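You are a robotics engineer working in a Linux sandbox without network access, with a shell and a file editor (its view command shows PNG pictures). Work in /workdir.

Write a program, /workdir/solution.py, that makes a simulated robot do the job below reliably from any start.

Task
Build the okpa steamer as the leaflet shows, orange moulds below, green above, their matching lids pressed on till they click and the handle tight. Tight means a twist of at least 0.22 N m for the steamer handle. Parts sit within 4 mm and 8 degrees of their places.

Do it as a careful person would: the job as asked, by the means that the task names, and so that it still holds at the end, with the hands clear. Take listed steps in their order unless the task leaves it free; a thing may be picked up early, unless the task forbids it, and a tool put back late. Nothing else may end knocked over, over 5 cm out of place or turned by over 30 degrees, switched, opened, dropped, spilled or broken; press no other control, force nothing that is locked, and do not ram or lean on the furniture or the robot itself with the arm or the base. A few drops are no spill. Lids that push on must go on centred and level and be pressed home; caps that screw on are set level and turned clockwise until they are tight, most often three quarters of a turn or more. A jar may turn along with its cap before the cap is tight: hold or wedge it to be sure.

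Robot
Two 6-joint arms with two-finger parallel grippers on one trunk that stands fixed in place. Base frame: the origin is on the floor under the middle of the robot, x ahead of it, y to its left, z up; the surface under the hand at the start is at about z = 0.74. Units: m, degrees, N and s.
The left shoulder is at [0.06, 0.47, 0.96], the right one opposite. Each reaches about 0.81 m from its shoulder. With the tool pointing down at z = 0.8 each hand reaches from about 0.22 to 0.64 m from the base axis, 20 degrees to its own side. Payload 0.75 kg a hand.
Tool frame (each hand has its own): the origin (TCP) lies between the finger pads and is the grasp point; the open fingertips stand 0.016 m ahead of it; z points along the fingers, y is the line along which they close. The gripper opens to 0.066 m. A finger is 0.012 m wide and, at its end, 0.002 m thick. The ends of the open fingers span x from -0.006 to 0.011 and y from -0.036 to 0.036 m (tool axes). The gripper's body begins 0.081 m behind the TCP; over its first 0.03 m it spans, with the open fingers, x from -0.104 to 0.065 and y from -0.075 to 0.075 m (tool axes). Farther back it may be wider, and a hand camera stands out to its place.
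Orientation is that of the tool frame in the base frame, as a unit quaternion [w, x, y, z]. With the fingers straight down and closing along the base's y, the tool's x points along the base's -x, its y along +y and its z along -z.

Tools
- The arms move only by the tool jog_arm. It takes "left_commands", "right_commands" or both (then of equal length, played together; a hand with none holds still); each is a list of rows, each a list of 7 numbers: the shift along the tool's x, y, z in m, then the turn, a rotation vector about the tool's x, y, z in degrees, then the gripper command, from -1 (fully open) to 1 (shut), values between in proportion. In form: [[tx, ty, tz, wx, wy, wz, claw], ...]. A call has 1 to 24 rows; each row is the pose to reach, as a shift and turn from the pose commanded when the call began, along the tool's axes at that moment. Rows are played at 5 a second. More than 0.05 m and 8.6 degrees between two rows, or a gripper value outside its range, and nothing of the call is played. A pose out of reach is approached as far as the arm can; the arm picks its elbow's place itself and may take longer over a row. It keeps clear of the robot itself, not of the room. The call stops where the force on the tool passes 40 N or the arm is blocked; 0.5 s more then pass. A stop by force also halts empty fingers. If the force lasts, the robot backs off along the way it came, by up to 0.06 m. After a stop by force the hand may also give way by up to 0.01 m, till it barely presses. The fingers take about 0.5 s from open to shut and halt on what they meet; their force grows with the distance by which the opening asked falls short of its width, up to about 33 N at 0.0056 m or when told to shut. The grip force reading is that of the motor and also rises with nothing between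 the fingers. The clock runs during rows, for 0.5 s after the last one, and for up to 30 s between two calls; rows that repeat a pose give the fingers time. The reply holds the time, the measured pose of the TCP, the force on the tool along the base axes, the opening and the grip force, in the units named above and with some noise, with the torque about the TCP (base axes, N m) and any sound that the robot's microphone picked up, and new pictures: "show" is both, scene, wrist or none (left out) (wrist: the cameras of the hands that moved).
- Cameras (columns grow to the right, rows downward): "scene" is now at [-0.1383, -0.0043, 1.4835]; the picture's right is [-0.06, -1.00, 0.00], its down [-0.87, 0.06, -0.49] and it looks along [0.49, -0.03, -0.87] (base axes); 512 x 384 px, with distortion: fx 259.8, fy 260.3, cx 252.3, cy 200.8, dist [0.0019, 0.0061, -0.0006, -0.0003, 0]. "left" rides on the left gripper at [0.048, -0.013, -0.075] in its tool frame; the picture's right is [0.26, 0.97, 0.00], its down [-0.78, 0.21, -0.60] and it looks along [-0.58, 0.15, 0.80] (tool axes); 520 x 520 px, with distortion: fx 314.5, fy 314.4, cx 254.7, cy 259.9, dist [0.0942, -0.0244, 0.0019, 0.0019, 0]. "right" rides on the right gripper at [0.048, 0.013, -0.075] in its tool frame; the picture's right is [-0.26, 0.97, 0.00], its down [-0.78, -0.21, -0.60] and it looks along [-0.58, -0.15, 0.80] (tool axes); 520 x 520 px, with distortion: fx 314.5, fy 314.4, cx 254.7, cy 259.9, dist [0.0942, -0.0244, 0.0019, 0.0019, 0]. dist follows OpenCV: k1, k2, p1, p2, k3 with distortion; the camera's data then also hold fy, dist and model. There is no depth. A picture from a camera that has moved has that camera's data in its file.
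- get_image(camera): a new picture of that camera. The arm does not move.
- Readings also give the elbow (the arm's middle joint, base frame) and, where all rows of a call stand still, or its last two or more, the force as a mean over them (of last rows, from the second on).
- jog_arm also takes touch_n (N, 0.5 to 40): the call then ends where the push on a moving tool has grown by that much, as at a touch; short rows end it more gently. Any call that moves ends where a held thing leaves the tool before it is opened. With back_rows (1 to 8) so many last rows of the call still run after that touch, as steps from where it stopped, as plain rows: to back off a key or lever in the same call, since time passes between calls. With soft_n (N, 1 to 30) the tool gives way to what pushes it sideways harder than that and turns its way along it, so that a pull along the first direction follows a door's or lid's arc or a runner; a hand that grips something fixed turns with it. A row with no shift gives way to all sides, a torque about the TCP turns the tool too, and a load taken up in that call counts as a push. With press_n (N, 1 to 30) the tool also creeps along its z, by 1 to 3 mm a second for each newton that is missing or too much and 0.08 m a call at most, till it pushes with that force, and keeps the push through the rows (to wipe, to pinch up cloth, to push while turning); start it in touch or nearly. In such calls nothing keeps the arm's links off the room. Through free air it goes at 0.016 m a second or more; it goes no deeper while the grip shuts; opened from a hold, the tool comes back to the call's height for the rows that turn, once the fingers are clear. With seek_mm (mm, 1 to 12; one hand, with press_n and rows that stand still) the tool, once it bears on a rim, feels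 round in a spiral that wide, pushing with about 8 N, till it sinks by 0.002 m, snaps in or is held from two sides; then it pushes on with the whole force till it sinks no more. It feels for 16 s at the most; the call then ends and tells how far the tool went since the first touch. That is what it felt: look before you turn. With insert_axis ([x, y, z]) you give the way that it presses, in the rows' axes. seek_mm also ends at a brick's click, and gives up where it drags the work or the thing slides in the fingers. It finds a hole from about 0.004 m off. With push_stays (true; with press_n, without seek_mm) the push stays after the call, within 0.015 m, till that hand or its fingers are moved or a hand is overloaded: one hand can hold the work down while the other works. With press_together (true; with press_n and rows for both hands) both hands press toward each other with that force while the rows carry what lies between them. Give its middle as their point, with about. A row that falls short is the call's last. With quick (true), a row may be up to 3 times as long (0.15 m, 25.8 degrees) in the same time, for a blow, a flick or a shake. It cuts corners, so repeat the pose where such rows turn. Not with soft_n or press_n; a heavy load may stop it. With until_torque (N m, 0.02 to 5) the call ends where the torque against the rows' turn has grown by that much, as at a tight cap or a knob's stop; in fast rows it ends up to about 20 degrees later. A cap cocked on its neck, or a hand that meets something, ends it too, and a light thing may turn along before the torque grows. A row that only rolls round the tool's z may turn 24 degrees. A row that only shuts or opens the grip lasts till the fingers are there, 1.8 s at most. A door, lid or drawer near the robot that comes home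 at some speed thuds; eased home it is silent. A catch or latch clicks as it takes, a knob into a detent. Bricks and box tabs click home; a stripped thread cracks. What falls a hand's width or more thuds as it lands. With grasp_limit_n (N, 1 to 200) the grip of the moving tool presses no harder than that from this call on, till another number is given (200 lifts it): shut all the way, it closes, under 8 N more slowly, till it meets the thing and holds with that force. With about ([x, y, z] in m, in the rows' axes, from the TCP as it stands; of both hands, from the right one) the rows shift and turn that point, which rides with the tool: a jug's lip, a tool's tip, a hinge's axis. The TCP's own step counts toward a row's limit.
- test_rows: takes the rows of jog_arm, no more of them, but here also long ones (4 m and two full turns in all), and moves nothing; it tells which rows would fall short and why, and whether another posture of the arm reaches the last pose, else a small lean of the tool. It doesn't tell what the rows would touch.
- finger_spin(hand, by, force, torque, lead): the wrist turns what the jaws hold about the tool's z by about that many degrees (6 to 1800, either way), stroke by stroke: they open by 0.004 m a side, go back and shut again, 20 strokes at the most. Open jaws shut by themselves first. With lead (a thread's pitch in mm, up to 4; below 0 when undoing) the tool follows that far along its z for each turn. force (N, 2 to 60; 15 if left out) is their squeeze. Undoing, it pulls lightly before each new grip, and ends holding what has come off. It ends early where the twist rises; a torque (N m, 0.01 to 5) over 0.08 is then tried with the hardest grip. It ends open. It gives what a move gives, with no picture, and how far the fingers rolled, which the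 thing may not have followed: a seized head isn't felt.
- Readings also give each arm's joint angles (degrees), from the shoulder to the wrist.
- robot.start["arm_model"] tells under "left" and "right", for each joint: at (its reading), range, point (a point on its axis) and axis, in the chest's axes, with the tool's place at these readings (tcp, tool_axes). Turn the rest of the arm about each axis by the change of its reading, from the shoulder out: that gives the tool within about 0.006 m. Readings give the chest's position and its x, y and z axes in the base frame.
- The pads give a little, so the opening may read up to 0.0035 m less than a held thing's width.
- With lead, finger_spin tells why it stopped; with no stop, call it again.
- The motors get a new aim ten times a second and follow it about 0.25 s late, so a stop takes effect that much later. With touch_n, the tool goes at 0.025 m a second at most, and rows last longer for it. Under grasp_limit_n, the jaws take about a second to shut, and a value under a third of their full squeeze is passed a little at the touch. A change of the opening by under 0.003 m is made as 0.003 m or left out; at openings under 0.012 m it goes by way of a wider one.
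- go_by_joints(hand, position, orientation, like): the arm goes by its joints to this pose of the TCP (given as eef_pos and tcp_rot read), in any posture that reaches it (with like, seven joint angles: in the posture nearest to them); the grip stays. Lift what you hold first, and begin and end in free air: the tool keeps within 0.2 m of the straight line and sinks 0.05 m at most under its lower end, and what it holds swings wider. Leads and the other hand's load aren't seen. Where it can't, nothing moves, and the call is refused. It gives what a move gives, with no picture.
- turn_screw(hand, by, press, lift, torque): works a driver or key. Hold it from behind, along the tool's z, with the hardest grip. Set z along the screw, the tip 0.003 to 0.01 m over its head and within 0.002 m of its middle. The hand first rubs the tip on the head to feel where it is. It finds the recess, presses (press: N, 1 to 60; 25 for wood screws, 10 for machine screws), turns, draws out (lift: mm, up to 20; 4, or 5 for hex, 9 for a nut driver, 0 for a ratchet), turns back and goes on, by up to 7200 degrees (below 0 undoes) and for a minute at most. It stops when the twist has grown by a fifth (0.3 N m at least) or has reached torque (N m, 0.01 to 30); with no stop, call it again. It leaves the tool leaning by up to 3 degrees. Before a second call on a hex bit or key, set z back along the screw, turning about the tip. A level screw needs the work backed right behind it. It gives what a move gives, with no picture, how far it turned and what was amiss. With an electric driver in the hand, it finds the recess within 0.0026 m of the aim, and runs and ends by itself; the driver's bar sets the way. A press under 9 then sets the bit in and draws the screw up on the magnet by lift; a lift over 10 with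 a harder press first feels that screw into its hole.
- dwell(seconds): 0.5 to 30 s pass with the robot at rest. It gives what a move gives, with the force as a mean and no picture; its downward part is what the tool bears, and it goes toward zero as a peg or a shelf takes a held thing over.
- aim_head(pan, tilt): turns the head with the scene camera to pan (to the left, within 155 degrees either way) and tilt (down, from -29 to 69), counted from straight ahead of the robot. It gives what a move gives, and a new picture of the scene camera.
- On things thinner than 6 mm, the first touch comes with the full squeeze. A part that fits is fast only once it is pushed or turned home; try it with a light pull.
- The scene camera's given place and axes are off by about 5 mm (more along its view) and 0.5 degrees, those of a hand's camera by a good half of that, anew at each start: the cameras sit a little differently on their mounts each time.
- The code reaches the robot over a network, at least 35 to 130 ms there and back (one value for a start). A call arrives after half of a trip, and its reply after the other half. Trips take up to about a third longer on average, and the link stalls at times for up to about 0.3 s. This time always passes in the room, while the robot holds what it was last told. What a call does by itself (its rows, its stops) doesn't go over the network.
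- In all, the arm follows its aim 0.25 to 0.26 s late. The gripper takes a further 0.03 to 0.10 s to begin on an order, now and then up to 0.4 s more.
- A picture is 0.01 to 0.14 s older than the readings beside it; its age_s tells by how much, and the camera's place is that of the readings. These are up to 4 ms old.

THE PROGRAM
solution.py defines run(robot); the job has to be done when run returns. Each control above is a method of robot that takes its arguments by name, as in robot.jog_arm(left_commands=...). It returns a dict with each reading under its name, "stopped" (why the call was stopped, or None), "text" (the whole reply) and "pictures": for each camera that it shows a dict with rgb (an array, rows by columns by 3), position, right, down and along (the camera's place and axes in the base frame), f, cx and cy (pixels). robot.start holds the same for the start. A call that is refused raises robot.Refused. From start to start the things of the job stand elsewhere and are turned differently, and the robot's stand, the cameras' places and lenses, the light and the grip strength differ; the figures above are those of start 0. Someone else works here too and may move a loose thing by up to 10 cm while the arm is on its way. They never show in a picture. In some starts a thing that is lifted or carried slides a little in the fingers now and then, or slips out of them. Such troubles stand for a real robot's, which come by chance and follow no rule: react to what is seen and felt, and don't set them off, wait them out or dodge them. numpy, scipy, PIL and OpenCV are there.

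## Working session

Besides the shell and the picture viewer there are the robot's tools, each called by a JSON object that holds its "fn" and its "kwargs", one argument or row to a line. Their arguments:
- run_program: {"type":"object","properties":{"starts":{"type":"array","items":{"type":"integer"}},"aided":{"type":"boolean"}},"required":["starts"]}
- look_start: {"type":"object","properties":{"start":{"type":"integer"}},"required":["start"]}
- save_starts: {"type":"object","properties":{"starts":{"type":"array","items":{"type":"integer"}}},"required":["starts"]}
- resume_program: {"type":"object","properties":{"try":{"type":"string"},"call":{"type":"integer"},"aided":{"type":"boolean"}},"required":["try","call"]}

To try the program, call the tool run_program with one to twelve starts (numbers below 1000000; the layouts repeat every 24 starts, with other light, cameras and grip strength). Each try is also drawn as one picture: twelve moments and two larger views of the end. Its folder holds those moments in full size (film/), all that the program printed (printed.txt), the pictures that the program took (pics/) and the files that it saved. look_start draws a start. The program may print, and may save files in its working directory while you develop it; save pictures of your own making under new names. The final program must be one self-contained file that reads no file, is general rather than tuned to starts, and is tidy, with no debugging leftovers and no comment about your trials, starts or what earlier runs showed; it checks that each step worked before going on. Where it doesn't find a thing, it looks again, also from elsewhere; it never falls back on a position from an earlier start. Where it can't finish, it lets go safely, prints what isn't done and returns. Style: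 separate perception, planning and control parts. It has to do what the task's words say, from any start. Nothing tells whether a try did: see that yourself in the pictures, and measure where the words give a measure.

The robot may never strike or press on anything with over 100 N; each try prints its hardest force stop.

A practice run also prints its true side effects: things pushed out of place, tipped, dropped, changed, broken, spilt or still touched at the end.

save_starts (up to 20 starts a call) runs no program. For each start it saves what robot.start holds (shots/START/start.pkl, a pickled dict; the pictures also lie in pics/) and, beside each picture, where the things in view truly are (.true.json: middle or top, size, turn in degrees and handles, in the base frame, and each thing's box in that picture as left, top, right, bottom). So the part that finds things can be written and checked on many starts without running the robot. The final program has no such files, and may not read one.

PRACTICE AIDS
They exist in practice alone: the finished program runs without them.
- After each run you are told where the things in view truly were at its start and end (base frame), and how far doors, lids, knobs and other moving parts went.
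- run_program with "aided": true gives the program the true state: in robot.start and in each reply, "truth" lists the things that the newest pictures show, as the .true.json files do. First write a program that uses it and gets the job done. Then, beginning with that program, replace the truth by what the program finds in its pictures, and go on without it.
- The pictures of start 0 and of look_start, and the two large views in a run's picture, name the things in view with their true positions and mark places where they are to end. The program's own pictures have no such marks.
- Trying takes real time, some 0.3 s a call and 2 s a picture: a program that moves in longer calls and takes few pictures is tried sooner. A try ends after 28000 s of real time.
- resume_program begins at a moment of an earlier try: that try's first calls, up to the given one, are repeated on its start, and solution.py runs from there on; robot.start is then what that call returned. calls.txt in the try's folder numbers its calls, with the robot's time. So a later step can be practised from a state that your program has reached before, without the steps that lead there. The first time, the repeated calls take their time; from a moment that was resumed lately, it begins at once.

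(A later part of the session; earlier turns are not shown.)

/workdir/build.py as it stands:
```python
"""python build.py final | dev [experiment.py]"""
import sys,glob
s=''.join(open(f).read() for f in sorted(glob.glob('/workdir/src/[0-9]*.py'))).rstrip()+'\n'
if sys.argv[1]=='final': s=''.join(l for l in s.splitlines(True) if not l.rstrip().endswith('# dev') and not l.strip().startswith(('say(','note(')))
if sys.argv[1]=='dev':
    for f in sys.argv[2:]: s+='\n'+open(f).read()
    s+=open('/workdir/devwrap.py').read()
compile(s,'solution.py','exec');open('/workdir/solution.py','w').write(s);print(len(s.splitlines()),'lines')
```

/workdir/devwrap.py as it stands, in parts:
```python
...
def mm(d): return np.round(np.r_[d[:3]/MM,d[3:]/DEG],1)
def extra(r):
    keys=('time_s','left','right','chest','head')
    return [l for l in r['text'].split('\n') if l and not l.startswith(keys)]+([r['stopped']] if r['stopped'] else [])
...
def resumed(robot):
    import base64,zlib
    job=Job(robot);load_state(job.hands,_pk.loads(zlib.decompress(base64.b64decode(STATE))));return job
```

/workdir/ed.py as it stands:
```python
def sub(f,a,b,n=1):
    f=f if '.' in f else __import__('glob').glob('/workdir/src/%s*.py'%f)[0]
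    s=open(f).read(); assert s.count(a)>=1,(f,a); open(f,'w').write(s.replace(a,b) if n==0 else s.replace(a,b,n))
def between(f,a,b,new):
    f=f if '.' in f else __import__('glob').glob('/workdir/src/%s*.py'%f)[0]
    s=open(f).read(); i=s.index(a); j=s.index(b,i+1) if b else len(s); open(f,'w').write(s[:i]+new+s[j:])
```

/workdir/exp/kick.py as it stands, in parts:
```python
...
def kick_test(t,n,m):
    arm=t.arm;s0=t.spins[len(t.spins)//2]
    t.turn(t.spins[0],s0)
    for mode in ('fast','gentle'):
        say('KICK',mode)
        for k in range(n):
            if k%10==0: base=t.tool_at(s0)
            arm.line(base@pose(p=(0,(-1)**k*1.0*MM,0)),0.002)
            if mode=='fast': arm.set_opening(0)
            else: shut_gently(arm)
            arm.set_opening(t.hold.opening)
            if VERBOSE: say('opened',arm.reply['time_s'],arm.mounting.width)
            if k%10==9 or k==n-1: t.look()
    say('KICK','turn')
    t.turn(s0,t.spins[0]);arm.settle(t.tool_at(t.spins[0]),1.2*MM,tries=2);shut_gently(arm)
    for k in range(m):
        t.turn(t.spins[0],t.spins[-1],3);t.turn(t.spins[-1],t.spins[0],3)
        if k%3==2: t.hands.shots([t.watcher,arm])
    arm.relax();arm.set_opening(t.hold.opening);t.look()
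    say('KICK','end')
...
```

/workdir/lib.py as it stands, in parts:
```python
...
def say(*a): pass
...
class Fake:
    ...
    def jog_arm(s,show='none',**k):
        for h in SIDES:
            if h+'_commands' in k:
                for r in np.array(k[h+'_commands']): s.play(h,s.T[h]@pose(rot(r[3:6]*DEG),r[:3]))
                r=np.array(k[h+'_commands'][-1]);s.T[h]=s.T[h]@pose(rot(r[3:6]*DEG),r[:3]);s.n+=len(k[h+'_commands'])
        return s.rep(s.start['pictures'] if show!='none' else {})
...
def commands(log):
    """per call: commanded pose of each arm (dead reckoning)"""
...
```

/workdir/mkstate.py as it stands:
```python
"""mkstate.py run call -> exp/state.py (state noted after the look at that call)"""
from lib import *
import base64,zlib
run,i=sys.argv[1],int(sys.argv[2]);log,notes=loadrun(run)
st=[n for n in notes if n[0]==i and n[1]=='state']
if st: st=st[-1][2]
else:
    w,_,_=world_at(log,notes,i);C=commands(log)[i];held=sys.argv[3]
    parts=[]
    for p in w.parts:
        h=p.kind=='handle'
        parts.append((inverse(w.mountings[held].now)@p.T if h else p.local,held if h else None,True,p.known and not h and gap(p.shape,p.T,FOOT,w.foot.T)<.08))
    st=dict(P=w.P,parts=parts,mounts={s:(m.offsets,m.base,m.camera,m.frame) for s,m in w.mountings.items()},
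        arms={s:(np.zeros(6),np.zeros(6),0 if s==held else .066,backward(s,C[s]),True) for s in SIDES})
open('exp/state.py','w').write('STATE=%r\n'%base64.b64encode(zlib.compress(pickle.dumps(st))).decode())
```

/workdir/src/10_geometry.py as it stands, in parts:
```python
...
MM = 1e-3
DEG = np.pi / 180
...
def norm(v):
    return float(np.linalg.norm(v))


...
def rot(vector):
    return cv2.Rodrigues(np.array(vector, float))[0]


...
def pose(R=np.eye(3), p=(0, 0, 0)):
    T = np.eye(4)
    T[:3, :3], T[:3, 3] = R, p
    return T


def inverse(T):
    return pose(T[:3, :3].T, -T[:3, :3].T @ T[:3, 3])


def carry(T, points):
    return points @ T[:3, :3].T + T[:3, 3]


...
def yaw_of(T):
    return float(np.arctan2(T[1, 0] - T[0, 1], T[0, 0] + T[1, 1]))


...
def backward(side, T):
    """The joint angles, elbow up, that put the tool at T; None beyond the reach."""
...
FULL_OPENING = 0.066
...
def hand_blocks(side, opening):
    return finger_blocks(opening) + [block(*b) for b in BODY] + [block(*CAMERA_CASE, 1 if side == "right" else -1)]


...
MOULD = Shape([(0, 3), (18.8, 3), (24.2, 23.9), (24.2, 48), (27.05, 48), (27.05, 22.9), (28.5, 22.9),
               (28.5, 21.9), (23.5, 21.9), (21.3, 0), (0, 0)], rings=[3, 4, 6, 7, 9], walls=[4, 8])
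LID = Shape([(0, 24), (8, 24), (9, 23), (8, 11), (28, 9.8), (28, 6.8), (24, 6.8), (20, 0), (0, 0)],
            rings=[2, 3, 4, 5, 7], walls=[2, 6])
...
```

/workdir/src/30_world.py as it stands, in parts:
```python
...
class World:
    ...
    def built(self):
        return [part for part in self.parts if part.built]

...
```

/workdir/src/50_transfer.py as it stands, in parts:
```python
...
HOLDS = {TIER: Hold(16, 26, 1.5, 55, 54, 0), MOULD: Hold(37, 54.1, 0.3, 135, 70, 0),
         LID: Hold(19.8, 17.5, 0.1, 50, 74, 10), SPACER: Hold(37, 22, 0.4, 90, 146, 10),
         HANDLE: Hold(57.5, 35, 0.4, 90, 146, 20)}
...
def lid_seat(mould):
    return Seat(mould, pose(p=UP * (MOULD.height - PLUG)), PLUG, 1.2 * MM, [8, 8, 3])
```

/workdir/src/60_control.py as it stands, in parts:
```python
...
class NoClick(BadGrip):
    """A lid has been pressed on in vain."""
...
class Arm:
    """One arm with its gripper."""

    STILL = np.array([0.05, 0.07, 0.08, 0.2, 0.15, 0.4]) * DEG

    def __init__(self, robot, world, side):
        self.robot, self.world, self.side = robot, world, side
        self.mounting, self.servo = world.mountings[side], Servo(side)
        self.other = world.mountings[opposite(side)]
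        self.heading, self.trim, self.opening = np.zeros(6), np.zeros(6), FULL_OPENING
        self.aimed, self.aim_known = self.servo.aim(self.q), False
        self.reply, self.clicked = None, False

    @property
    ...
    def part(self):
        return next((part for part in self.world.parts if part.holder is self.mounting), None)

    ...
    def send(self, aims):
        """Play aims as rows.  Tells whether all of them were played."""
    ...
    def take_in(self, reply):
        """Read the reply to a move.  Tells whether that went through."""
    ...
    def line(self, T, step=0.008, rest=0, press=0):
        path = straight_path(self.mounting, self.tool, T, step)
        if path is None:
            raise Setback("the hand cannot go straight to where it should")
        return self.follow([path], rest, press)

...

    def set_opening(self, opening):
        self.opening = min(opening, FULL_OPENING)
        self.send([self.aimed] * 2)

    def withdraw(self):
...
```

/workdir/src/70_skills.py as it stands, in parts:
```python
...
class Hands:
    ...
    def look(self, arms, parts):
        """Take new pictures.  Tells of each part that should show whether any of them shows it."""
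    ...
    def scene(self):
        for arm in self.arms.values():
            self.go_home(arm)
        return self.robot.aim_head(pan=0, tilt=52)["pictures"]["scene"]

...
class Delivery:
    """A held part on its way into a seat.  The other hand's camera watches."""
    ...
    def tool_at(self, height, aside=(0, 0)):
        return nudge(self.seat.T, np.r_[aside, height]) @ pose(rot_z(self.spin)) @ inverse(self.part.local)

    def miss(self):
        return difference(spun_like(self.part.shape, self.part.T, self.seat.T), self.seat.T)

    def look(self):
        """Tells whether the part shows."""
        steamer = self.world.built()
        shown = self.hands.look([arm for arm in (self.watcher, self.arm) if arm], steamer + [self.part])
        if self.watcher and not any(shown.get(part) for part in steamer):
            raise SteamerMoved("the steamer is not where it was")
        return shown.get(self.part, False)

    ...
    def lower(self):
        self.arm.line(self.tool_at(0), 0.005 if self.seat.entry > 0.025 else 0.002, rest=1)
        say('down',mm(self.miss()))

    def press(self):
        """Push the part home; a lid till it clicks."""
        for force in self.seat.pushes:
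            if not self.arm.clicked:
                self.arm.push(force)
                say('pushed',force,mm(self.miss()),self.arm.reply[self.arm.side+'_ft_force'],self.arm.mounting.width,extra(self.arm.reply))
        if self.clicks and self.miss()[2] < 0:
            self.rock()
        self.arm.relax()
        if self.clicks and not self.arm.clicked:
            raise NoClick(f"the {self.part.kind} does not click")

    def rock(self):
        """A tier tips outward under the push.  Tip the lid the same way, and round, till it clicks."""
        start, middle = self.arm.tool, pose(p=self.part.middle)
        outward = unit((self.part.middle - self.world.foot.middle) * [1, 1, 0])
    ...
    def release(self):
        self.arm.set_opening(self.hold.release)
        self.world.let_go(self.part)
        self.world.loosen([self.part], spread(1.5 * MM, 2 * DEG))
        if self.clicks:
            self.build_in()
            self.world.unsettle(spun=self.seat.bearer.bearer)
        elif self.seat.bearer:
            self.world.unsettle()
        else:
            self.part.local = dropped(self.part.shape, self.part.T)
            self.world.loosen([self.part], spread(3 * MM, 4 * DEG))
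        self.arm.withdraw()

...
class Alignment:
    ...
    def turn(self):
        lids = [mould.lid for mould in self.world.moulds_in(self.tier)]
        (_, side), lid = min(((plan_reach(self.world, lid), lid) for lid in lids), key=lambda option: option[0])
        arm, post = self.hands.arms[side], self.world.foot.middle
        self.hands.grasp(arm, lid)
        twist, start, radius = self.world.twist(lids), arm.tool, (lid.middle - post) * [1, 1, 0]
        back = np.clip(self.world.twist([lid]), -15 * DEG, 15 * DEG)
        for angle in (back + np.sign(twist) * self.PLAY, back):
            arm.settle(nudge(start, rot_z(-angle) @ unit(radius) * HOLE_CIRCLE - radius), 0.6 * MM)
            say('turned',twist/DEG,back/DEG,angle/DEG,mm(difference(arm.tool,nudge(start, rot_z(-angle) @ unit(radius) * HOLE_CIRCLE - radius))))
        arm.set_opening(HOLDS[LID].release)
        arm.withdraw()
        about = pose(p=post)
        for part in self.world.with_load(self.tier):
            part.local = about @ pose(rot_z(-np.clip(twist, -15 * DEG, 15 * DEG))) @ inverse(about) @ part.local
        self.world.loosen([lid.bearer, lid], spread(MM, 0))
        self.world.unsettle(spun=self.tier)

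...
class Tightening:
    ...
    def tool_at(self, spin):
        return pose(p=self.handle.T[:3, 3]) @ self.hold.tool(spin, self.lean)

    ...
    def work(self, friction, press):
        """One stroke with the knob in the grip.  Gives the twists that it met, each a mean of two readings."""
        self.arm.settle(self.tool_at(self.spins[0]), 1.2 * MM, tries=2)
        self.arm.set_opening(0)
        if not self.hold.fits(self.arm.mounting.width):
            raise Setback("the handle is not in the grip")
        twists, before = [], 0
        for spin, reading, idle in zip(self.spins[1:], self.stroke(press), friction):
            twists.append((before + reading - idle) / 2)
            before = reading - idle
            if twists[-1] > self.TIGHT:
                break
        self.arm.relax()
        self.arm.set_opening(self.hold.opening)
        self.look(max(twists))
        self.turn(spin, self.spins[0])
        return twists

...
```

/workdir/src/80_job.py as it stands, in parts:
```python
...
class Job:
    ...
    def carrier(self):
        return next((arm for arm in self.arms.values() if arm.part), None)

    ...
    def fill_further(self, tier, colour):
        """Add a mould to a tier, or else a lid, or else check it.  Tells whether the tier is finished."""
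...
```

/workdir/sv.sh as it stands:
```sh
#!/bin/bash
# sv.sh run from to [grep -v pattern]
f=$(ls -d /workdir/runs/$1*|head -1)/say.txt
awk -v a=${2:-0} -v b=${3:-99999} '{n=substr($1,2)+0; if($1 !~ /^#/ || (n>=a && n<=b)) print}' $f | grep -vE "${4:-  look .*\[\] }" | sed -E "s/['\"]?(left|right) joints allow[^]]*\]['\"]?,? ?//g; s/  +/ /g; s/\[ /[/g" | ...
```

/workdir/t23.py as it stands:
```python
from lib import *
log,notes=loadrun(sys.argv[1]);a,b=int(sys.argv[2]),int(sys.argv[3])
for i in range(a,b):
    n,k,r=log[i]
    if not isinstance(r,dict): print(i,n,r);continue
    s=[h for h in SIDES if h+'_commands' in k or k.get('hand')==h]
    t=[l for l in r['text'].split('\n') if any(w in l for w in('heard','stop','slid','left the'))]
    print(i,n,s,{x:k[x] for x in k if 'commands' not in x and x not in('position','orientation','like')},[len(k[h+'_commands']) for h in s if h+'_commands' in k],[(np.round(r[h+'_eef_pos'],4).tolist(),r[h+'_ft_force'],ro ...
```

```bash
cd /workdir && export OMP_NUM_THREADS=1
python t23.py 026_start251 216 224 | cut -c1-200; cat > exp/e9.py <<'E'
def experiment(robot):
    def snap(tag):
        T=robot.get_image(camera='scene').get('truth',[])
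        say(tag,[(t['name'][-5:],np.round(np.array(t['centre'])*1000).astype(int).tolist(),int(t['yaw']),t['tilt']) for t in T if t['name'] in('orange mould','steamer tier') and abs(t['centre'][1])<.15])
    snap('start')
    for kw in CALLS:
        r=robot.jog_arm(**kw);snap(extra(r))
E
python - <<'E'
import pickle
log,_=pickle.load(open('runs/026_start251/log.pkl','rb'))
open('exp/calls.py','w').write('CALLS=%r\n'%[log[i][1] for i in (221,222,223)])
E
python build.py dev exp/calls.py exp/e9.py
```

```text
216 jog_arm ['left', 'right'] {'show': 'wrist'} [1, 1] [([0.5048, 0.0198, 0.8356], [0.3, 0.7, 1.9], 0.0163)] []
217 jog_arm ['left'] {'show': 'none'} [7] [([0.5042, 0.0194, 0.8267], [1.3, -1.1, 4.0], 0.0163)] []
218 jog_arm ['left'] {'show': 'none'} [3] [([0.5033, 0.0199, 0.8238], [-4.9, 5.4, 10.4], 0.0163)] []
219 jog_arm ['left'] {'show': 'none'} [3] [([0.503, 0.0197, 0.8226], [-4.7, 4.1, 18.2], 0.0163)] []
220 jog_arm ['left'] {'show': 'none'} [3] [([0.5029, 0.0197, 0.8215], [-0.4, 0.1, 19.2], 0.0163)] ['heard: snap']
221 jog_arm ['left'] {'show': 'none'} [3] [([0.5029, 0.0188, 0.8225], [5.1, -4.5, 0.4], 0.0163)] []
222 jog_arm ['left'] {'show': 'none'} [2] [([0.5033, 0.0188, 0.8229], [3.2, -2.9, 1.0], 0.0313)] []
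223 jog_arm ['left'] {'show': 'none'} [9] [([0.4865, 0.0386, 0.8759], [7.4, -9.0, -1.9], 0.0313)] []
2394 lines
```

{"fn": "resume_program", "kwargs": {
  "try": "026_start251",
  "call": 220,
  "aided": true
}}

```text
start 251: the program ran to its end; ended at 557 s after 7 calls; force stops 0; side effects: none; picture: runs/027_start251/film.png
truly, at the start (base frame, m): steamer foot middle [0.564, 0.022, 0.815], turned -69.0 degrees; steamer tier middle [0.582, 0.41, 0.761], turned -177.0 degrees; orange mould middle [0.303, 0.418, 0.769], turned 68.0 degrees; orange mould middle [0.4, 0.37, 0.773], turned -106.0 degrees; orange mould middle [0.331, 0.27, 0.773], turned 146.0 degrees; steamer tier middle [0.617, -0.34, 0.761], turned 160.0 degrees; green mould middle [0.437, -0.396, 0.773], turned 92.0 degrees; green mould middle [0.374, -0.275, 0.773], turned -14.0 degrees; green mould middle [0.392, -0.191, 0.773], turned -96.0 degrees; spacer tube middle [0.678, 0.193, 0.765], turned -137.0 degrees; orange lid middle [0.606, 0.252, 0.761], turned 71.0 degrees; orange lid middle [0.374, 0.158, 0.759], turned 165.0 degrees; orange lid middle [0.353, 0.058, 0.752], turned -26.0 degrees; green lid middle [0.317, -0.034, 0.752], turned -178.0 degrees; green lid middle [0.697, -0.162, 0.759], turned -47.0 degrees; green lid middle [0.481, -0.168, 0.761], turned -96.0 degrees
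truly, at the end (base frame, m): steamer foot middle [0.565, 0.021, 0.815], turned -69.0 degrees; steamer tier middle [0.565, 0.021, 0.786], turned -137.0 degrees; orange mould middle [0.605, -0.022, 0.779], turned 16.0 degrees; orange mould middle [0.506, 0.008, 0.779], turned -91.0 degrees; orange mould middle [0.583, 0.079, 0.779], turned -52.0 degrees; steamer tier middle [0.617, -0.34, 0.761], turned 160.0 degrees; green mould middle [0.437, -0.396, 0.773], turned 92.0 degrees; green mould middle [0.374, -0.275, 0.773], turned -14.0 degrees; green mould middle [0.392, -0.191, 0.773], turned -96.0 degrees; spacer tube middle [0.678, 0.193, 0.765], turned -137.0 degrees; orange lid middle [0.506, 0.008, 0.809], turned 55.0 degrees; orange lid middle [0.583, 0.079, 0.809], turned -148.0 degrees; orange lid middle [0.353, 0.058, 0.752], turned -26.0 degrees; green lid middle [0.317, -0.034, 0.752], turned -178.0 degrees; green lid middle [0.697, -0.162, 0.759], turned -47.0 degrees; green lid middle [0.481, -0.168, 0.761], turned -96.0 degrees
calls 8 real 17 cpu 0 MB 84
```

```bash
cd /workdir && cat runs/027*/say.txt | cut -c1-300
```

```text
#1 start [(' tier', [565, 21, 787], -148, 4), ('mould', [597, -30, 782], -7, 4), ('mould', [505, 19, 776], -100, 4), ('mould', [593, 74, 782], -66, 4)]
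#3 [] [(' tier', [565, 21, 787], -148, 3), ('mould', [597, -30, 782], -7, 3), ('mould', [505, 19, 777], -100, 4), ('mould', [593, 74, 781], -66, 3)]
#5 [] [(' tier', [565, 21, 787], -137, 1), ('mould', [605, -22, 781], 16, 1), ('mould', [506, 8, 778], -92, 1), ('mould', [582, 79, 779], -51, 1)]
#7 [] [(' tier', [565, 21, 786], -137, 0), ('mould', [605, -22, 779], 16, 0), ('mould', [506, 8, 779], -91, 0), ('mould', [583, 79, 779], -52, 0)]
```

```bash
cd /workdir && export OMP_NUM_THREADS=1 && python t23.py 026_start252 573 590 | cut -c1-170; cat > exp/e10.py <<'E'
def experiment(robot):
    T=robot.get_image(camera='scene').get('truth',[])
    print([(t['name'][-5:],np.round(np.array(t['centre'])*1000).astype(int).tolist(),int(t['yaw']),t['tilt']) for t in T if t['name'] in('orange mould','steamer tier') and abs(t['centre'][1])<.15])
E
python build.py dev exp/e10.py
```

```text
573 jog_arm ['left', 'right'] {'show': 'wrist'} [1, 1] [([0.4543, 0.0534, 0.9507], [9.0, -7.9, 1.8], 0.0574)] []
574 jog_arm ['left'] {'show': 'none'} [24] [([0.4549, 0.0559, 0.9508], [-9.6, 11.1, -2.7], 0.0574)] []
575 jog_arm ['left'] {'show': 'none'} [7] [([0.4544, 0.0576, 0.9495], [-9.6, 12.9, -2.0], 0.0574)] []
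576 jog_arm ['left'] {'show': 'none'} [2] [([0.4546, 0.0564, 0.9496], [-8.1, 10.8, 0.4], 0.0347)] []
577 jog_arm ['left'] {'show': 'none'} [5] [([0.4548, 0.0561, 0.9499], [9.8, -13.3, 4.3], 0.0347)] []
578 jog_arm ['left'] {'show': 'none'} [4] [([0.4547, 0.0557, 0.95], [9.9, -12.1, 2.9], 0.0347)] []
579 jog_arm ['left'] {'show': 'none'} [4] [([0.4547, 0.0555, 0.9503], [8.8, -11.1, 2.9], 0.0347)] []
580 jog_arm ['left'] {'show': 'none'} [3] [([0.4544, 0.0552, 0.9508], [10.3, -12.2, 3.6], 0.0347)] []
581 jog_arm ['left'] {'show': 'none'} [3] [([0.4543, 0.0549, 0.9511], [11.0, -13.4, 1.7], 0.0347)] []
582 jog_arm ['left'] {'show': 'none'} [5] [([0.4543, 0.0547, 0.9509], [-9.3, 7.6, 0.9], 0.0347)] []
583 jog_arm ['left'] {'show': 'none'} [3] [([0.4542, 0.0545, 0.951], [-9.4, 8.1, 1.0], 0.0347)] []
584 jog_arm ['left'] {'show': 'none'} [4] [([0.4539, 0.0543, 0.9511], [-11.3, 9.1, 1.0], 0.0347)] []
585 jog_arm ['left'] {'show': 'none'} [4] [([0.4536, 0.054, 0.9512], [-11.7, 8.5, -0.2], 0.0347)] []
586 jog_arm ['left'] {'show': 'none'} [3] [([0.4532, 0.0541, 0.9511], [-12.0, 8.9, 1.4], 0.0347)] []
587 jog_arm ['left'] {'show': 'none'} [3] [([0.4533, 0.0539, 0.9512], [10.8, -9.2, 6.1], 0.0347)] []
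588 jog_arm ['left'] {'show': 'none'} [2] [([0.4536, 0.0537, 0.9512], [3.3, -2.8, 0.5], 0.0563)] []
589 jog_arm ['left', 'right'] {'show': 'wrist'} [1, 1] [([0.4536, 0.0537, 0.9513], [3.1, -2.3, 1.1], 0.0563)] []
2388 lines
```

{"fn": "resume_program", "kwargs": {
  "try": "026_start252",
  "call": 576,
  "aided": true
}}

```text
start 252: the program ran to its end; ended at 1417 s after 1 calls; force stops 0; side effects: steamer handle is still touched; picture: runs/028_start252/film.png
truly, at the start (base frame, m): steamer foot middle [0.456, 0.057, 0.815], turned -86.0 degrees; steamer tier middle [0.53, 0.401, 0.761], turned -177.0 degrees; orange mould middle [0.332, 0.506, 0.77], turned -46.0 degrees; orange mould middle [0.336, 0.363, 0.773], turned 1.0 degrees; orange mould middle [0.307, 0.279, 0.773], turned -90.0 degrees; steamer tier middle [0.531, -0.359, 0.761], turned 23.0 degrees; green mould middle [0.336, -0.365, 0.773], turned 58.0 degrees; green mould middle [0.258, -0.225, 0.77], turned -12.0 degrees; green mould middle [0.3, -0.11, 0.773], turned -80.0 degrees; spacer tube middle [0.606, 0.121, 0.765], turned 121.0 degrees; orange lid middle [0.565, 0.247, 0.761], turned -90.0 degrees; orange lid middle [0.384, 0.207, 0.759], turned 100.0 degrees; orange lid middle [0.307, 0.104, 0.752], turned 49.0 degrees; green lid middle [0.64, -0.026, 0.752], turned -22.0 degrees; green lid middle [0.532, -0.097, 0.761], turned 128.0 degrees; green lid middle [0.312, -0.021, 0.752], turned -173.0 degrees
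truly, at the end (base frame, m): steamer foot middle [0.455, 0.058, 0.815], turned -86.0 degrees; steamer tier middle [0.455, 0.058, 0.786], turned 167.0 degrees; orange mould middle [0.421, 0.016, 0.804], turned 73.0 degrees; orange mould middle [0.411, 0.099, 0.779], turned -71.0 degrees; orange mould middle [0.513, 0.075, 0.779], turned 34.0 degrees; steamer tier middle [0.455, 0.057, 0.861], turned 166.0 degrees; green mould middle [0.412, 0.099, 0.854], turned -114.0 degrees; green mould middle [0.441, -0.002, 0.854], turned -114.0 degrees; green mould middle [0.512, 0.074, 0.854], turned -38.0 degrees; spacer tube middle [0.455, 0.058, 0.824], turned 104.0 degrees; orange lid middle [0.411, 0.099, 0.809], turned -124.0 degrees; orange lid middle [0.513, 0.075, 0.809], turned 95.0 degrees; orange lid middle [0.41, 0.043, 0.813], turned 16.0 degrees; green lid middle [0.512, 0.074, 0.884], turned -33.0 degrees; green lid middle [0.441, -0.002, 0.884], turned 123.0 degrees; green lid middle [0.412, 0.099, 0.884], turned 177.0 degrees
[(' tier', [455, 58, 786], 167, 0), ('mould', [421, 16, 804], 73, 71), ('mould', [411, 99, 779], -71, 0), ('mould', [513, 75, 779], 34, 0), (' tier', [455, 57, 861], 166, 0)]
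calls 2 real 1 cpu 0 MB 84
```

```bash
cd /workdir && export OMP_NUM_THREADS=1 && python - <<'E'
from ed import *
sub('60','''    def set_opening(self, opening):
        self.opening = min(opening, FULL_OPENING)
        self.send([self.aimed] * 2)
''','''    def set_opening(self, opening, gently=False):
        """Open or shut the jaws.  Gently, the squeeze comes and goes by stages and gives the work no jolt."""
        if gently and opening:
            self.squeeze(self.STAGES[1::-1])
        self.opening = min(opening, FULL_OPENING)
        if gently:
            self.squeeze(self.STAGES[-1:] if opening else self.STAGES)
        else:
            self.send([self.aimed] * 2)

    def squeeze(self, limits):
        for limit in limits:
            rows = {self.side + "_commands": [[0, 0, 0, 0, 0, 0, self.claw]]}
            self.take_in(self.robot.jog_arm(**rows, grasp_limit_n=limit, show="none"))
''')
sub('60','''    STILL = np.array([0.05, 0.07, 0.08, 0.2, 0.15, 0.4]) * DEG
''','''    STILL = np.array([0.05, 0.07, 0.08, 0.2, 0.15, 0.4]) * DEG
    STAGES = (2, 9, 200)  # limits of the squeeze in N; the last is no limit
''')
sub('70','''        arm.set_opening(0)
        say('width\'''','''        arm.set_opening(0, gently=part.built)
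        say('width\'''')
sub('70','''        if self.clicks and not self.arm.clicked:
            raise NoClick(f"the {self.part.kind} does not click")
''','''        if self.clicks and not self.arm.clicked:
            raise NoClick(f"the {self.part.kind} does not click")
        if self.clicks:  # the tier is still tipped, and would spring back if the lid were let go there
            self.arm.line(self.tool_at(-0.5 * MM), 0.002, rest=1)
            say('eased',mm(self.miss()))
''')
sub('70','''        self.arm.set_opening(self.hold.release)
        self.world.let_go''','''        self.arm.set_opening(self.hold.release, gently=self.clicks)
        self.world.let_go''')
sub('70','''        arm.set_opening(HOLDS[LID].release)''','''        arm.set_opening(HOLDS[LID].release, gently=True)''')
sub('70','''        self.arm.set_opening(0)
        if not self.hold.fits''','''        self.arm.set_opening(0, gently=True)
        if not self.hold.fits''')
sub('70','''        self.arm.set_opening(self.hold.opening)
        self.look(max''','''        self.arm.set_opening(self.hold.opening, gently=True)
        self.look(max''')
E
cat > exp/e11.py <<'E'
def experiment(robot):
    job=resumed(robot);h=job.hands;w=job.world
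    arm=job.carrier();m=min([p for p in w.built() if p.shape is MOULD],key=lambda p:norm(p.middle-arm.part.middle))
    d=Delivery(h,arm,lid_seat(m));d.spin=yaw_of(inverse(d.seat.T)@arm.part.T)
    def snap(tag):
        T=robot.get_image(camera='scene').get('truth',[])
        say(tag,[(np.round(np.array(t['centre'])*1000).astype(int).tolist(),int(t['yaw']),t['tilt']) for t in T if t['name'] in('orange mould','steamer tier') and abs(t['centre'][1])<.15])
    ti=Arm.take_in
    def take(self,r):
        x=ti(self,r);snap('%.1f w%.1f f%.0f'%(r['time_s'],r[self.side+'_grip_width']/MM,r[self.side+'_grip_force']));return x
    Arm.take_in=take
    d.lower();d.press();d.release();Arm.take_in=ti;d.look();say(mm(d.miss()))
    job.fill_further(m.bearer,'orange') if 0 else None
E
python mkstate.py 026_start251 216 && python build.py dev exp/state.py exp/e11.py
```

```text
2415 lines
```

{"fn": "resume_program", "kwargs": {
  "try": "026_start251",
  "call": 216,
  "aided": true
}}

```text
start 251: the program ran to its end; ended at 561 s after 19 calls; force stops 0; side effects: none; picture: runs/029_start251/film.png
truly, at the start (base frame, m): steamer foot middle [0.564, 0.022, 0.815], turned -69.0 degrees; steamer tier middle [0.582, 0.41, 0.761], turned -177.0 degrees; orange mould middle [0.303, 0.418, 0.769], turned 68.0 degrees; orange mould middle [0.4, 0.37, 0.773], turned -106.0 degrees; orange mould middle [0.331, 0.27, 0.773], turned 146.0 degrees; steamer tier middle [0.617, -0.34, 0.761], turned 160.0 degrees; green mould middle [0.437, -0.396, 0.773], turned 92.0 degrees; green mould middle [0.374, -0.275, 0.773], turned -14.0 degrees; green mould middle [0.392, -0.191, 0.773], turned -96.0 degrees; spacer tube middle [0.678, 0.193, 0.765], turned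 -137.0 degrees; orange lid middle [0.606, 0.252, 0.761], turned 71.0 degrees; orange lid middle [0.374, 0.158, 0.759], turned 165.0 degrees; orange lid middle [0.353, 0.058, 0.752], turned -26.0 degrees; green lid middle [0.317, -0.034, 0.752], turned -178.0 degrees; green lid middle [0.697, -0.162, 0.759], turned -47.0 degrees; green lid middle [0.481, -0.168, 0.761], turned -96.0 degrees
truly, at the end (base frame, m): steamer foot middle [0.565, 0.021, 0.815], turned -69.0 degrees; steamer tier middle [0.565, 0.021, 0.786], turned -147.0 degrees; orange mould middle [0.598, -0.03, 0.779], turned -6.0 degrees; orange mould middle [0.506, 0.018, 0.779], turned -99.0 degrees; orange mould middle [0.593, 0.075, 0.779], turned -65.0 degrees; steamer tier middle [0.617, -0.34, 0.761], turned 160.0 degrees; green mould middle [0.437, -0.396, 0.773], turned 92.0 degrees; green mould middle [0.374, -0.275, 0.773], turned -14.0 degrees; green mould middle [0.392, -0.191, 0.773], turned -96.0 degrees; spacer tube middle [0.678, 0.193, 0.765], turned -137.0 degrees; orange lid middle [0.506, 0.018, 0.809], turned 47.0 degrees; orange lid middle [0.593, 0.075, 0.809], turned -161.0 degrees; orange lid middle [0.353, 0.058, 0.752], turned -26.0 degrees; green lid middle [0.317, -0.034, 0.752], turned -178.0 degrees; green lid middle [0.697, -0.162, 0.759], turned -47.0 degrees; green lid middle [0.481, -0.168, 0.761], turned -96.0 degrees
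calls 20 real 32 cpu 1 MB 158
```

```bash
cd /workdir && cat runs/029*/say.txt | cut -c1-200
```

```text
#2 547.6 w16.3 f33 [([564, 21, 787], -149, 0), ([596, -31, 779], -7, 0), ([504, 20, 779], -100, 0), ([593, 74, 779], -66, 0)]
#2 down [-0.1  0.6  1.1  0.1  0.1 -0. ]
#4 548.9 w16.3 f33 [([565, 21, 787], -148, 3), ([597, -30, 782], -7, 3), ([505, 19, 776], -99, 3), ([593, 74, 781], -66, 3)]
#4 pushed 8 [-0.8  0.6 -2.2  0.1  0.2 -0. ] [-5.4, 4.5, 10.4] 0.0163 []
#6 550.1 w16.3 f33 [([565, 21, 787], -148, 4), ([597, -30, 782], -7, 4), ([505, 19, 776], -99, 4), ([593, 74, 782], -66, 4)]
#6 pushed 8 [-1.1  0.5 -3.8  0.2  0.2 -0. ] [-5.2, 4.6, 17.3] 0.0163 ['heard: snap']
#8 551.3 w16.3 f33 [([565, 21, 787], -148, 3), ([597, -30, 782], -7, 3), ([505, 19, 776], -99, 3), ([593, 74, 781], -65, 3)]
#10 552.7 w16.3 f33 [([565, 21, 787], -146, 0), ([599, -29, 779], -5, 0), ([507, 17, 781], -99, 4), ([592, 75, 779], -64, 0)]
#10 eased [ 0.3 -1.6  1.8 -0.1  0.1  0. ]
#12 554.0 w16.8 f12 [([565, 21, 787], -146, 0), ([599, -29, 779], -5, 0), ([507, 17, 782], -99, 3), ([591, 75, 779], -64, 0)]
#14 555.4 w17.3 f4 [([565, 21, 787], -147, 0), ([598, -30, 779], -6, 0), ([507, 18, 782], -99, 2), ([593, 75, 779], -65, 0)]
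#16 556.4 w31.3 f0 [([565, 21, 786], -147, 0), ([598, -30, 779], -6, 0), ([506, 18, 779], -99, 0), ([593, 75, 779], -65, 0)]
#18 558.8 w31.3 f0 [([565, 21, 786], -147, 0), ([598, -30, 779], -6, 0), ([506, 18, 779], -99, 0), ([593, 75, 779], -65, 0)]
#19   look ['r', 'l'] [] 7
#19 [ 0.3 -0.3  0.2  0.2 -0.6  0. ]
```

```bash
cd /workdir && export OMP_NUM_THREADS=1 && cat > exp/e12.py <<'E'
def experiment(robot):
    t=0
    for n in (1,2,3,4,6):
        for claw,lim in((-1,200),(1,n),(1,n)):
            r=robot.jog_arm(right_commands=[[0,0,0,0,0,0,claw]],grasp_limit_n=lim,show='none')
            print(lim,'%.1f'%(r['time_s']-t),r['right_grip_width'],r['right_grip_force'],end=' | ');t=r['time_s']
        print()
E
python build.py dev exp/e12.py
```

```text
2407 lines
```

{"fn": "resume_program", "kwargs": {
  "try": "026_start251",
  "call": 216
}}

```text
start 251: the program ran to its end; ended at 579 s after 15 calls; force stops 0; side effects: steamer lid00 is still touched; picture: runs/030_start251/film.png
truly, at the start (base frame, m): steamer foot middle [0.564, 0.022, 0.815], turned -69.0 degrees; steamer tier middle [0.582, 0.41, 0.761], turned -177.0 degrees; orange mould middle [0.303, 0.418, 0.769], turned 68.0 degrees; orange mould middle [0.4, 0.37, 0.773], turned -106.0 degrees; orange mould middle [0.331, 0.27, 0.773], turned 146.0 degrees; steamer tier middle [0.617, -0.34, 0.761], turned 160.0 degrees; green mould middle [0.437, -0.396, 0.773], turned 92.0 degrees; green mould middle [0.374, -0.275, 0.773], turned -14.0 degrees; green mould middle [0.392, -0.191, 0.773], turned -96.0 degrees; spacer tube middle [0.678, 0.193, 0.765], turned -137.0 degrees; orange lid middle [0.606, 0.252, 0.761], turned 71.0 degrees; orange lid middle [0.374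, 0.158, 0.759], turned 165.0 degrees; orange lid middle [0.353, 0.058, 0.752], turned -26.0 degrees; green lid middle [0.317, -0.034, 0.752], turned -178.0 degrees; green lid middle [0.697, -0.162, 0.759], turned -47.0 degrees; green lid middle [0.481, -0.168, 0.761], turned -96.0 degrees
truly, at the end (base frame, m): steamer foot middle [0.565, 0.021, 0.815], turned -69.0 degrees; steamer tier middle [0.565, 0.021, 0.786], turned -149.0 degrees; orange mould middle [0.596, -0.031, 0.779], turned -7.0 degrees; orange mould middle [0.504, 0.019, 0.779], turned -100.0 degrees; orange mould middle [0.593, 0.073, 0.779], turned -66.0 degrees; steamer tier middle [0.617, -0.34, 0.761], turned 160.0 degrees; green mould middle [0.437, -0.396, 0.773], turned 92.0 degrees; green mould middle [0.374, -0.275, 0.773], turned -14.0 degrees; green mould middle [0.392, -0.191, 0.773], turned -96.0 degrees; spacer tube middle [0.678, 0.193, 0.765], turned -137.0 degrees; orange lid middle [0.502, 0.019, 0.814], turned 46.0 degrees; orange lid middle [0.593, 0.073, 0.809], turned -162.0 degrees; orange lid middle [0.353, 0.058, 0.752], turned -26.0 degrees; green lid middle [0.317, -0.034, 0.752], turned -178.0 degrees; green lid middle [0.697, -0.162, 0.759], turned -47.0 degrees; green lid middle [0.481, -0.168, 0.761], turned -96.0 degrees
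200 546.3 0.0658 0.0 | 1 4.7 0.0 9.6 | 1 0.8 0.0 9.2 | 
200 1.1 0.0658 0.1 | 2 4.8 0.0 8.6 | 2 0.8 0.0 8.3 | 
200 1.1 0.0658 0.2 | 3 4.8 0.0 0.0 | 3 0.7 0.0 0.0 | 
200 1.2 0.0658 0.0 | 4 4.7 0.0 10.8 | 4 0.8 0.0 10.2 | 
200 1.2 0.0655 0.1 | 6 4.7 0.0 12.7 | 6 0.8 0.0 12.2 | 
calls 16 real 42 cpu 0 MB 86
```

```bash
cd /workdir && export OMP_NUM_THREADS=1 && python - <<'E'
from ed import *
between('60','    def set_opening(self','    def squeeze','''    def set_opening(self, opening, gently=False):
        """Open or shut the jaws.  Gently, the squeeze comes and goes by stages and gives the work no jolt."""
        if gently and opening:
            self.squeeze(10, 3)
        self.opening = min(opening, FULL_OPENING)
        if not gently:
            self.send([self.aimed] * 2)
        elif opening:
            self.squeeze(self.NO_LIMIT)
        else:
            self.squeeze(7, 16, self.NO_LIMIT)

''')
sub('60','def squeeze(self, limits):','def squeeze(self, *limits):')
sub('60','''    STAGES = (2, 9, 200)  # limits of the squeeze in N; the last is no limit
''','''    NO_LIMIT = 200  # N of squeeze
''')
sub('70','gently=self.clicks)','gently=bool(self.seat.bearer))')
E
grep -H "SETBACK\|STOPPED\|resync\|rocked\|survey for\|find_again\|Trace" runs/026*/say.txt | grep -v "start25[01]" | cut -c15-190 | grep -v "#[0-9] survey"; W=190 ./sv.sh 026_start244 1 1400 | grep -B8 -A6 STOPPED
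```

```text
244/say.txt:#55 STOPPED right ['stops so far: 1, the hardest at 40 N', 'stopped in row 11 (right hand): the force on the tool passed its limit at 40 N (the readings are from af
244/say.txt:#55 SETBACK Setback('the arm was stopped')
244/say.txt:#59 survey for ['orange mould', 'orange mould', 'orange mould', 'orange lid', 'orange lid', 'orange lid', 'spacer', 'green mould', 'green mould', 'green mould', 'gr
244/say.txt:#389 SETBACK Setback('the hand cannot go straight to where it should')
247/say.txt:#376 rocked 21 0 [ 0.5  1.2 -5.2 -2.   0.8  0. ] [-7.9, -9.8, 20.2] ['heard: snap']
249/say.txt:#216 rocked 21 0 [ 0.5 -1.7 -2.9  2.1  1.3 -0. ] [3.8, 4.6, 18.5] []
249/say.txt:#217 rocked 21 1 [-0.7 -1.2 -3.5  3.6 -0.4 -0. ] [5.7, 2.6, 17.3] ['heard: snap']
252/say.txt:#181 rocked 21 0 [-0.6  0.1 -3.7 -1.8 -1.9  0. ] [8.3, -7.4, 15.2] ['heard: snap']
252/say.txt:#327 find_again green mould [ 0.26 -0.22  0.74] was [ 0.25 -0.23  0.75]
252/say.txt:#413 resync left [ 0.78 -0.24  0.18 -1.82 -0.02  2.15]
252/say.txt:#501 resync right [-0.41  0.01  0.2   1.87 -0.18 -2.04]
252/say.txt:#1331 find_again orange mould None was [0.42 0.01 0.75]
256/say.txt:#373 rocked 21 0 [-2.  -3.1 -6.   2.   1.6 -0. ] [4.6, 4.3, 15.6] ['heard: snap']
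259/say.txt:#227 rocked 21 0 [-1.6 -1.2 -4.1  2.3  1.  -0. ] [8.9, 6.9, 15.3] ['heard: snap']
259/say.txt:#452 rocked 21 0 [-1.  -1.9 -5.2  2.1  1.7 -0. ] [7.8, 8.2, 17.0] ['heard: snap']
260/say.txt:#241 rocked 21 0 [ 1.6 -0.6 -3.6 -0.   1.6 -0. ] [-8.7, 5.9, 22.9] ['heard: snap']
261/say.txt:#103 SETBACK Setback('the orange mould is not in the grip')
261/say.txt:#113 find_again orange mould [0.42 0.25 0.75] was [0.43 0.2  0.75]
261/say.txt:#113 SETBACK Setback('the orange mould is not where it was')
263/say.txt:#70 survey for ['green mould']
263/say.txt:#120 resync right [-0.06 -0.29  0.23 -3.34  0.17  3.1 ]
263/say.txt:#303 rocked 21 0 [-0.1  0.3 -4.2  2.7 -0.5 -0. ] [-5.1, 10.0, 22.6] ['heard: snap']
263/say.txt:#498 SETBACK Setback('the green lid cannot be gripped')
#2 survey for ['foot', 'tier', 'tier', 'orange mould', 'orange mould', 'orange mould', 'orange lid', 'orange lid', 'orange lid', 'spacer', 'green mould', 'green mould', 'green mould', 'green
#53 lead handle [0.24 0.52 0.76] 1
#55 STOPPED right ['stops so far: 1, the hardest at 40 N', 'stopped in row 11 (right hand): the force on the tool passed its limit at 40 N (the readings are from after the stop); the command
#55 SETBACK Setback('the arm was stopped')
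#59 survey for ['orange mould', 'orange mould', 'orange mould', 'orange lid', 'orange lid', 'orange lid', 'spacer', 'green mould', 'green mould', 'green mould', 'green lid', 'green lid', 'gr
#110 lead handle [0.24 0.52 0.76] 1
#116 lead handle [0.24 -0.43 0.77] 0
#116 missing []
#116 ===== tier left 1.0
```

```bash
cd /workdir && export OMP_NUM_THREADS=1 && python - <<'E'
from lib import *
log,notes=pickle.load(open('runs/026_start244/log.pkl','rb'))
for i in (53,54,55,56,57,111,112,113,114,115,116):
    n,k,r=log[i];print(i,n,{a:len(b) for a,b in k.items() if 'comm' in a},np.array(r['right_eef_pos']),np.array(r['right_joint angles']),r['right_ft_force'],r['right_elbow'])
print(log[55][2]['text'][-700:]);print(log[55][2]['stopped'])
C=commands(log)[54]['right']
for row in np.array(log[55][1]['right_commands']):
    T=C@pose(rot(row[3:6]*DEG),row[:3]);q=backward('right',T);B=np.array([carry(T,b) for b in hand_blocks('right',.066)])
    print(T[:3,3],q/DEG,'minx',B[...,0].min(axis=1).round(2))
E
W=150 ./sv.sh 026_start244 380 395;  W=150 ./sv.sh 026_start261 92 114
```

```text
53 jog_arm {'left_commands': 1} [ 0.3  -0.46  1.02] [  1.2 -29.1   0.  125.8   1.4  73.5  -9.2] [3.7, 1.7, -0.1] [-0.0339, -0.4721, 1.2509]
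54 jog_arm {'right_commands': 24} [ 0.46 -0.59  0.99] [-19.8   5.    0.   98.8   7.6  64.8 -35.5] [-7.5, 4.5, -2.7] [0.1401, -0.4989, 1.2541]
55 jog_arm {'right_commands': 11} [ 0.52 -0.63  0.95] [-23.1  18.9   0.   86.7  11.4  62.3 -45.9] [7.6, -3.0, 0.5] [0.201, -0.53, 1.225]
56 jog_arm {'right_commands': 2} [ 0.52 -0.63  0.95] [-23.1  18.9   0.   86.7  11.4  62.4 -45.9] [7.5, -3.4, 0.2] [0.201, -0.53, 1.225]
57 jog_arm {'right_commands': 9} [ 0.5  -0.63  1.01] [-24.   14.4   0.   82.5  11.   72.  -45.4] [1.7, 3.4, -7.3] [0.1809, -0.5237, 1.236]
111 jog_arm {'right_commands': 14} [ 0.18 -0.48  0.99] [-10.1 -50.9   0.  142.2   3.3  84.6 -57.6] [3.3, 1.2, 2.9] [-0.132, -0.4361, 1.195]
112 jog_arm {'right_commands': 1} [ 0.18 -0.48  0.99] [-10.1 -50.9   0.  142.2   3.3  84.6 -57.7] [3.4, 1.4, 2.4] [-0.132, -0.4361, 1.195]
113 jog_arm {'right_commands': 16} [ 0.16 -0.43  0.99] [ 23.  -55.6   0.  143.7  -1.9  85.3  10.3] [2.9, -1.3, 3.6] [-0.1369, -0.553, 1.179]
114 jog_arm {'right_commands': 1} [ 0.16 -0.43  0.99] [ 23.  -55.6   0.  143.7  -1.9  85.3  10.4] [2.9, -2.1, 3.4] [-0.1369, -0.553, 1.179]
115 jog_arm {'right_commands': 12} [ 0.19 -0.39  0.95] [ 37.1 -42.    0.  145.7  -5.3  72.3  60.9] [1.8, -1.3, 3.3] [-0.0652, -0.5639, 1.2229]
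116 jog_arm {'right_commands': 1} [ 0.19 -0.39  0.95] [ 37.1 -42.    0.  145.7  -5.3  72.2  61. ] [1.5, -0.9, 4.6] [-0.0652, -0.5639, 1.2229]

right_eef_pos: [0.5201, -0.6283, 0.9524]
right_tcp_rot: [0.139, -0.159, 0.977, 0.017]
right_ft_force: [7.6, -3.0, 0.5]
right_ft_torque: [0.0, -0.09, 0.07]
right_grip_width: 0.0659
right_grip_force: 0.1
right_joint angles: [-23.1, 18.9, 0.0, 86.7, 11.4, 62.3, -45.9]
right_elbow: [0.201, -0.53, 1.225]
right joints allow a turn about the tool's z of: [220.0, -130.0]
chest position: [-0.0001, -0.0002, 0.9602]
chest axes: [[1.0, 0.0, 0.0], [0.0, 1.0, 0.0], [0.0, 0.0, 1.0]]
head pan, tilt: [0.0, 52.0]
stops so far: 1, the hardest at 40 N
stopped in row 11 (right hand): the force on the tool passed its limit at 40 N (the readings are from after the stop); the commanded pose is now the measured one
stopped in row 11 (right hand): the force on the tool passed its limit at 40 N (the readings are from after the stop); the commanded pose is now the measured one
[ 0.47 -0.6   0.99] [-20.95   6.09  96.32   8.1   64.54 -36.8 ] minx [0.43 0.45 0.41 0.43 0.41 0.37 0.45 0.38]
[ 0.48 -0.61  0.99] [-21.86   7.57  95.13   8.37  64.17 -37.94] minx [0.43 0.45 0.42 0.44 0.41 0.37 0.45 0.38]
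[ 0.48 -0.62  0.99] [-22.77   9.05  93.95   8.64  63.8  -39.08] minx [0.44 0.46 0.42 0.44 0.42 0.38 0.46 0.39]
[ 0.49 -0.63  0.98] [-23.68  10.53  92.76   8.92  63.44 -40.21] minx [0.44 0.46 0.43 0.45 0.42 0.38 0.46 0.39]
[ 0.49 -0.64  0.98] [-24.59  12.01  91.57   9.19  63.07 -41.35] minx [0.44 0.47 0.43 0.45 0.43 0.38 0.47 0.39]
[ 0.49 -0.64  0.97] [-25.5   13.49  90.38   9.46  62.7  -42.49] minx [0.45 0.47 0.43 0.46 0.43 0.39 0.47 0.4 ]
[ 0.5  -0.65  0.97] [-26.41  14.98  89.19   9.73  62.34 -43.62] minx [0.45 0.47 0.44 0.46 0.43 0.39 0.47 0.4 ]
[ 0.5  -0.66  0.96] [-27.32  16.46  88.01  10.    61.97 -44.76] minx [0.45 0.48 0.44 0.46 0.44 0.39 0.48 0.41]
[ 0.5  -0.67  0.96] [-28.23  17.94  86.82  10.28  61.6  -45.89] minx [0.46 0.48 0.44 0.47 0.44 0.39 0.48 0.41]
[ 0.51 -0.68  0.95] [-29.14  19.42  85.63  10.55  61.24 -47.03] minx [0.46 0.48 0.45 0.47 0.44 0.4  0.48 0.41]
[ 0.51 -0.69  0.95] [-30.05  20.9   84.44  10.82  60.87 -48.16] minx [0.46 0.49 0.45 0.47 0.44 0.4  0.48 0.41]
#381 hover [0.7 -1.2 74.3 1.9 -1.3 -0.1]
#387 entry [0.4 0.7 26.9 0.1 -0.1 -0. ] [0.5 0.6 26.2 0.9 -0.6 -0. ]
#389 dip [0. 0.] [-0.4 0.6 19.1] [-0.5 -0.2 12.6]
#389 SETBACK Setback('the hand cannot go straight to where it should')
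#392 hover [0.9 -1.2 75.2 0.1 -0.2 -0. ]
#395 entry [-0.1 -0. 26.4 -0.1 -0.1 -0. ] [0. -0.2 26.1 -0. -0.2 -0. ]
#92 dip [0. 0.] [-0.3 -0.1 19.7] [-2.6 -3.3 11.5]
#93 down [-1.1 0.3 -0.2 -0.1 0.2 -0. ]
#94 pushed 2 [-0.5 1.3 -0.2 0.1 -0. 0. ] [-3.5, -2.9, 4.4] 0.0525 []
#98 released [-0.1 0.7 0.4 0. -0. -0. ] 0.8245903445705175
#98 ===== orange mould left 0.5
#100 approach orange mould left lean 15 roll -0 moved [-1.6 -0. 0.4 -0.1 0.4 -0. ]
#102 pick err [0.6 -1.2 0.7 -0.3 -0. -0.1]
#103 width 0.0
#103 SETBACK Setback('the orange mould is not in the grip')
#105 ===== orange mould left 0.5
#107 look ['l'] [('orange mould', 0)] 2
#113 find_again orange mould [0.42 0.25 0.75] was [0.43 0.2 0.75]
#113 SETBACK Setback('the orange mould is not where it was')
#113 ===== orange mould left 0.4
```

```bash
cd /workdir && export OMP_NUM_THREADS=1 && ls runs/026_start244/film | head -3; python - <<'E'
import cv2,glob,numpy as np
f=sorted(glob.glob('runs/026_start244/pics/*scene.png'))[:2]+sorted(glob.glob('runs/026_start244/film/*'))[:1]
print(f)
ims=[cv2.imread(x) for x in f];h=384
cv2.imwrite('tmp/a.png',np.hstack([cv2.resize(i,(int(i.shape[1]*h/i.shape[0]),h)) for i in ims[1:]]))
E
```

```text
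00_0s.png
01_58s.png
02_145s.png
['runs/026_start244/pics/000_scene.png', 'runs/026_start244/pics/003_scene.png', 'runs/026_start244/film/00_0s.png']
```

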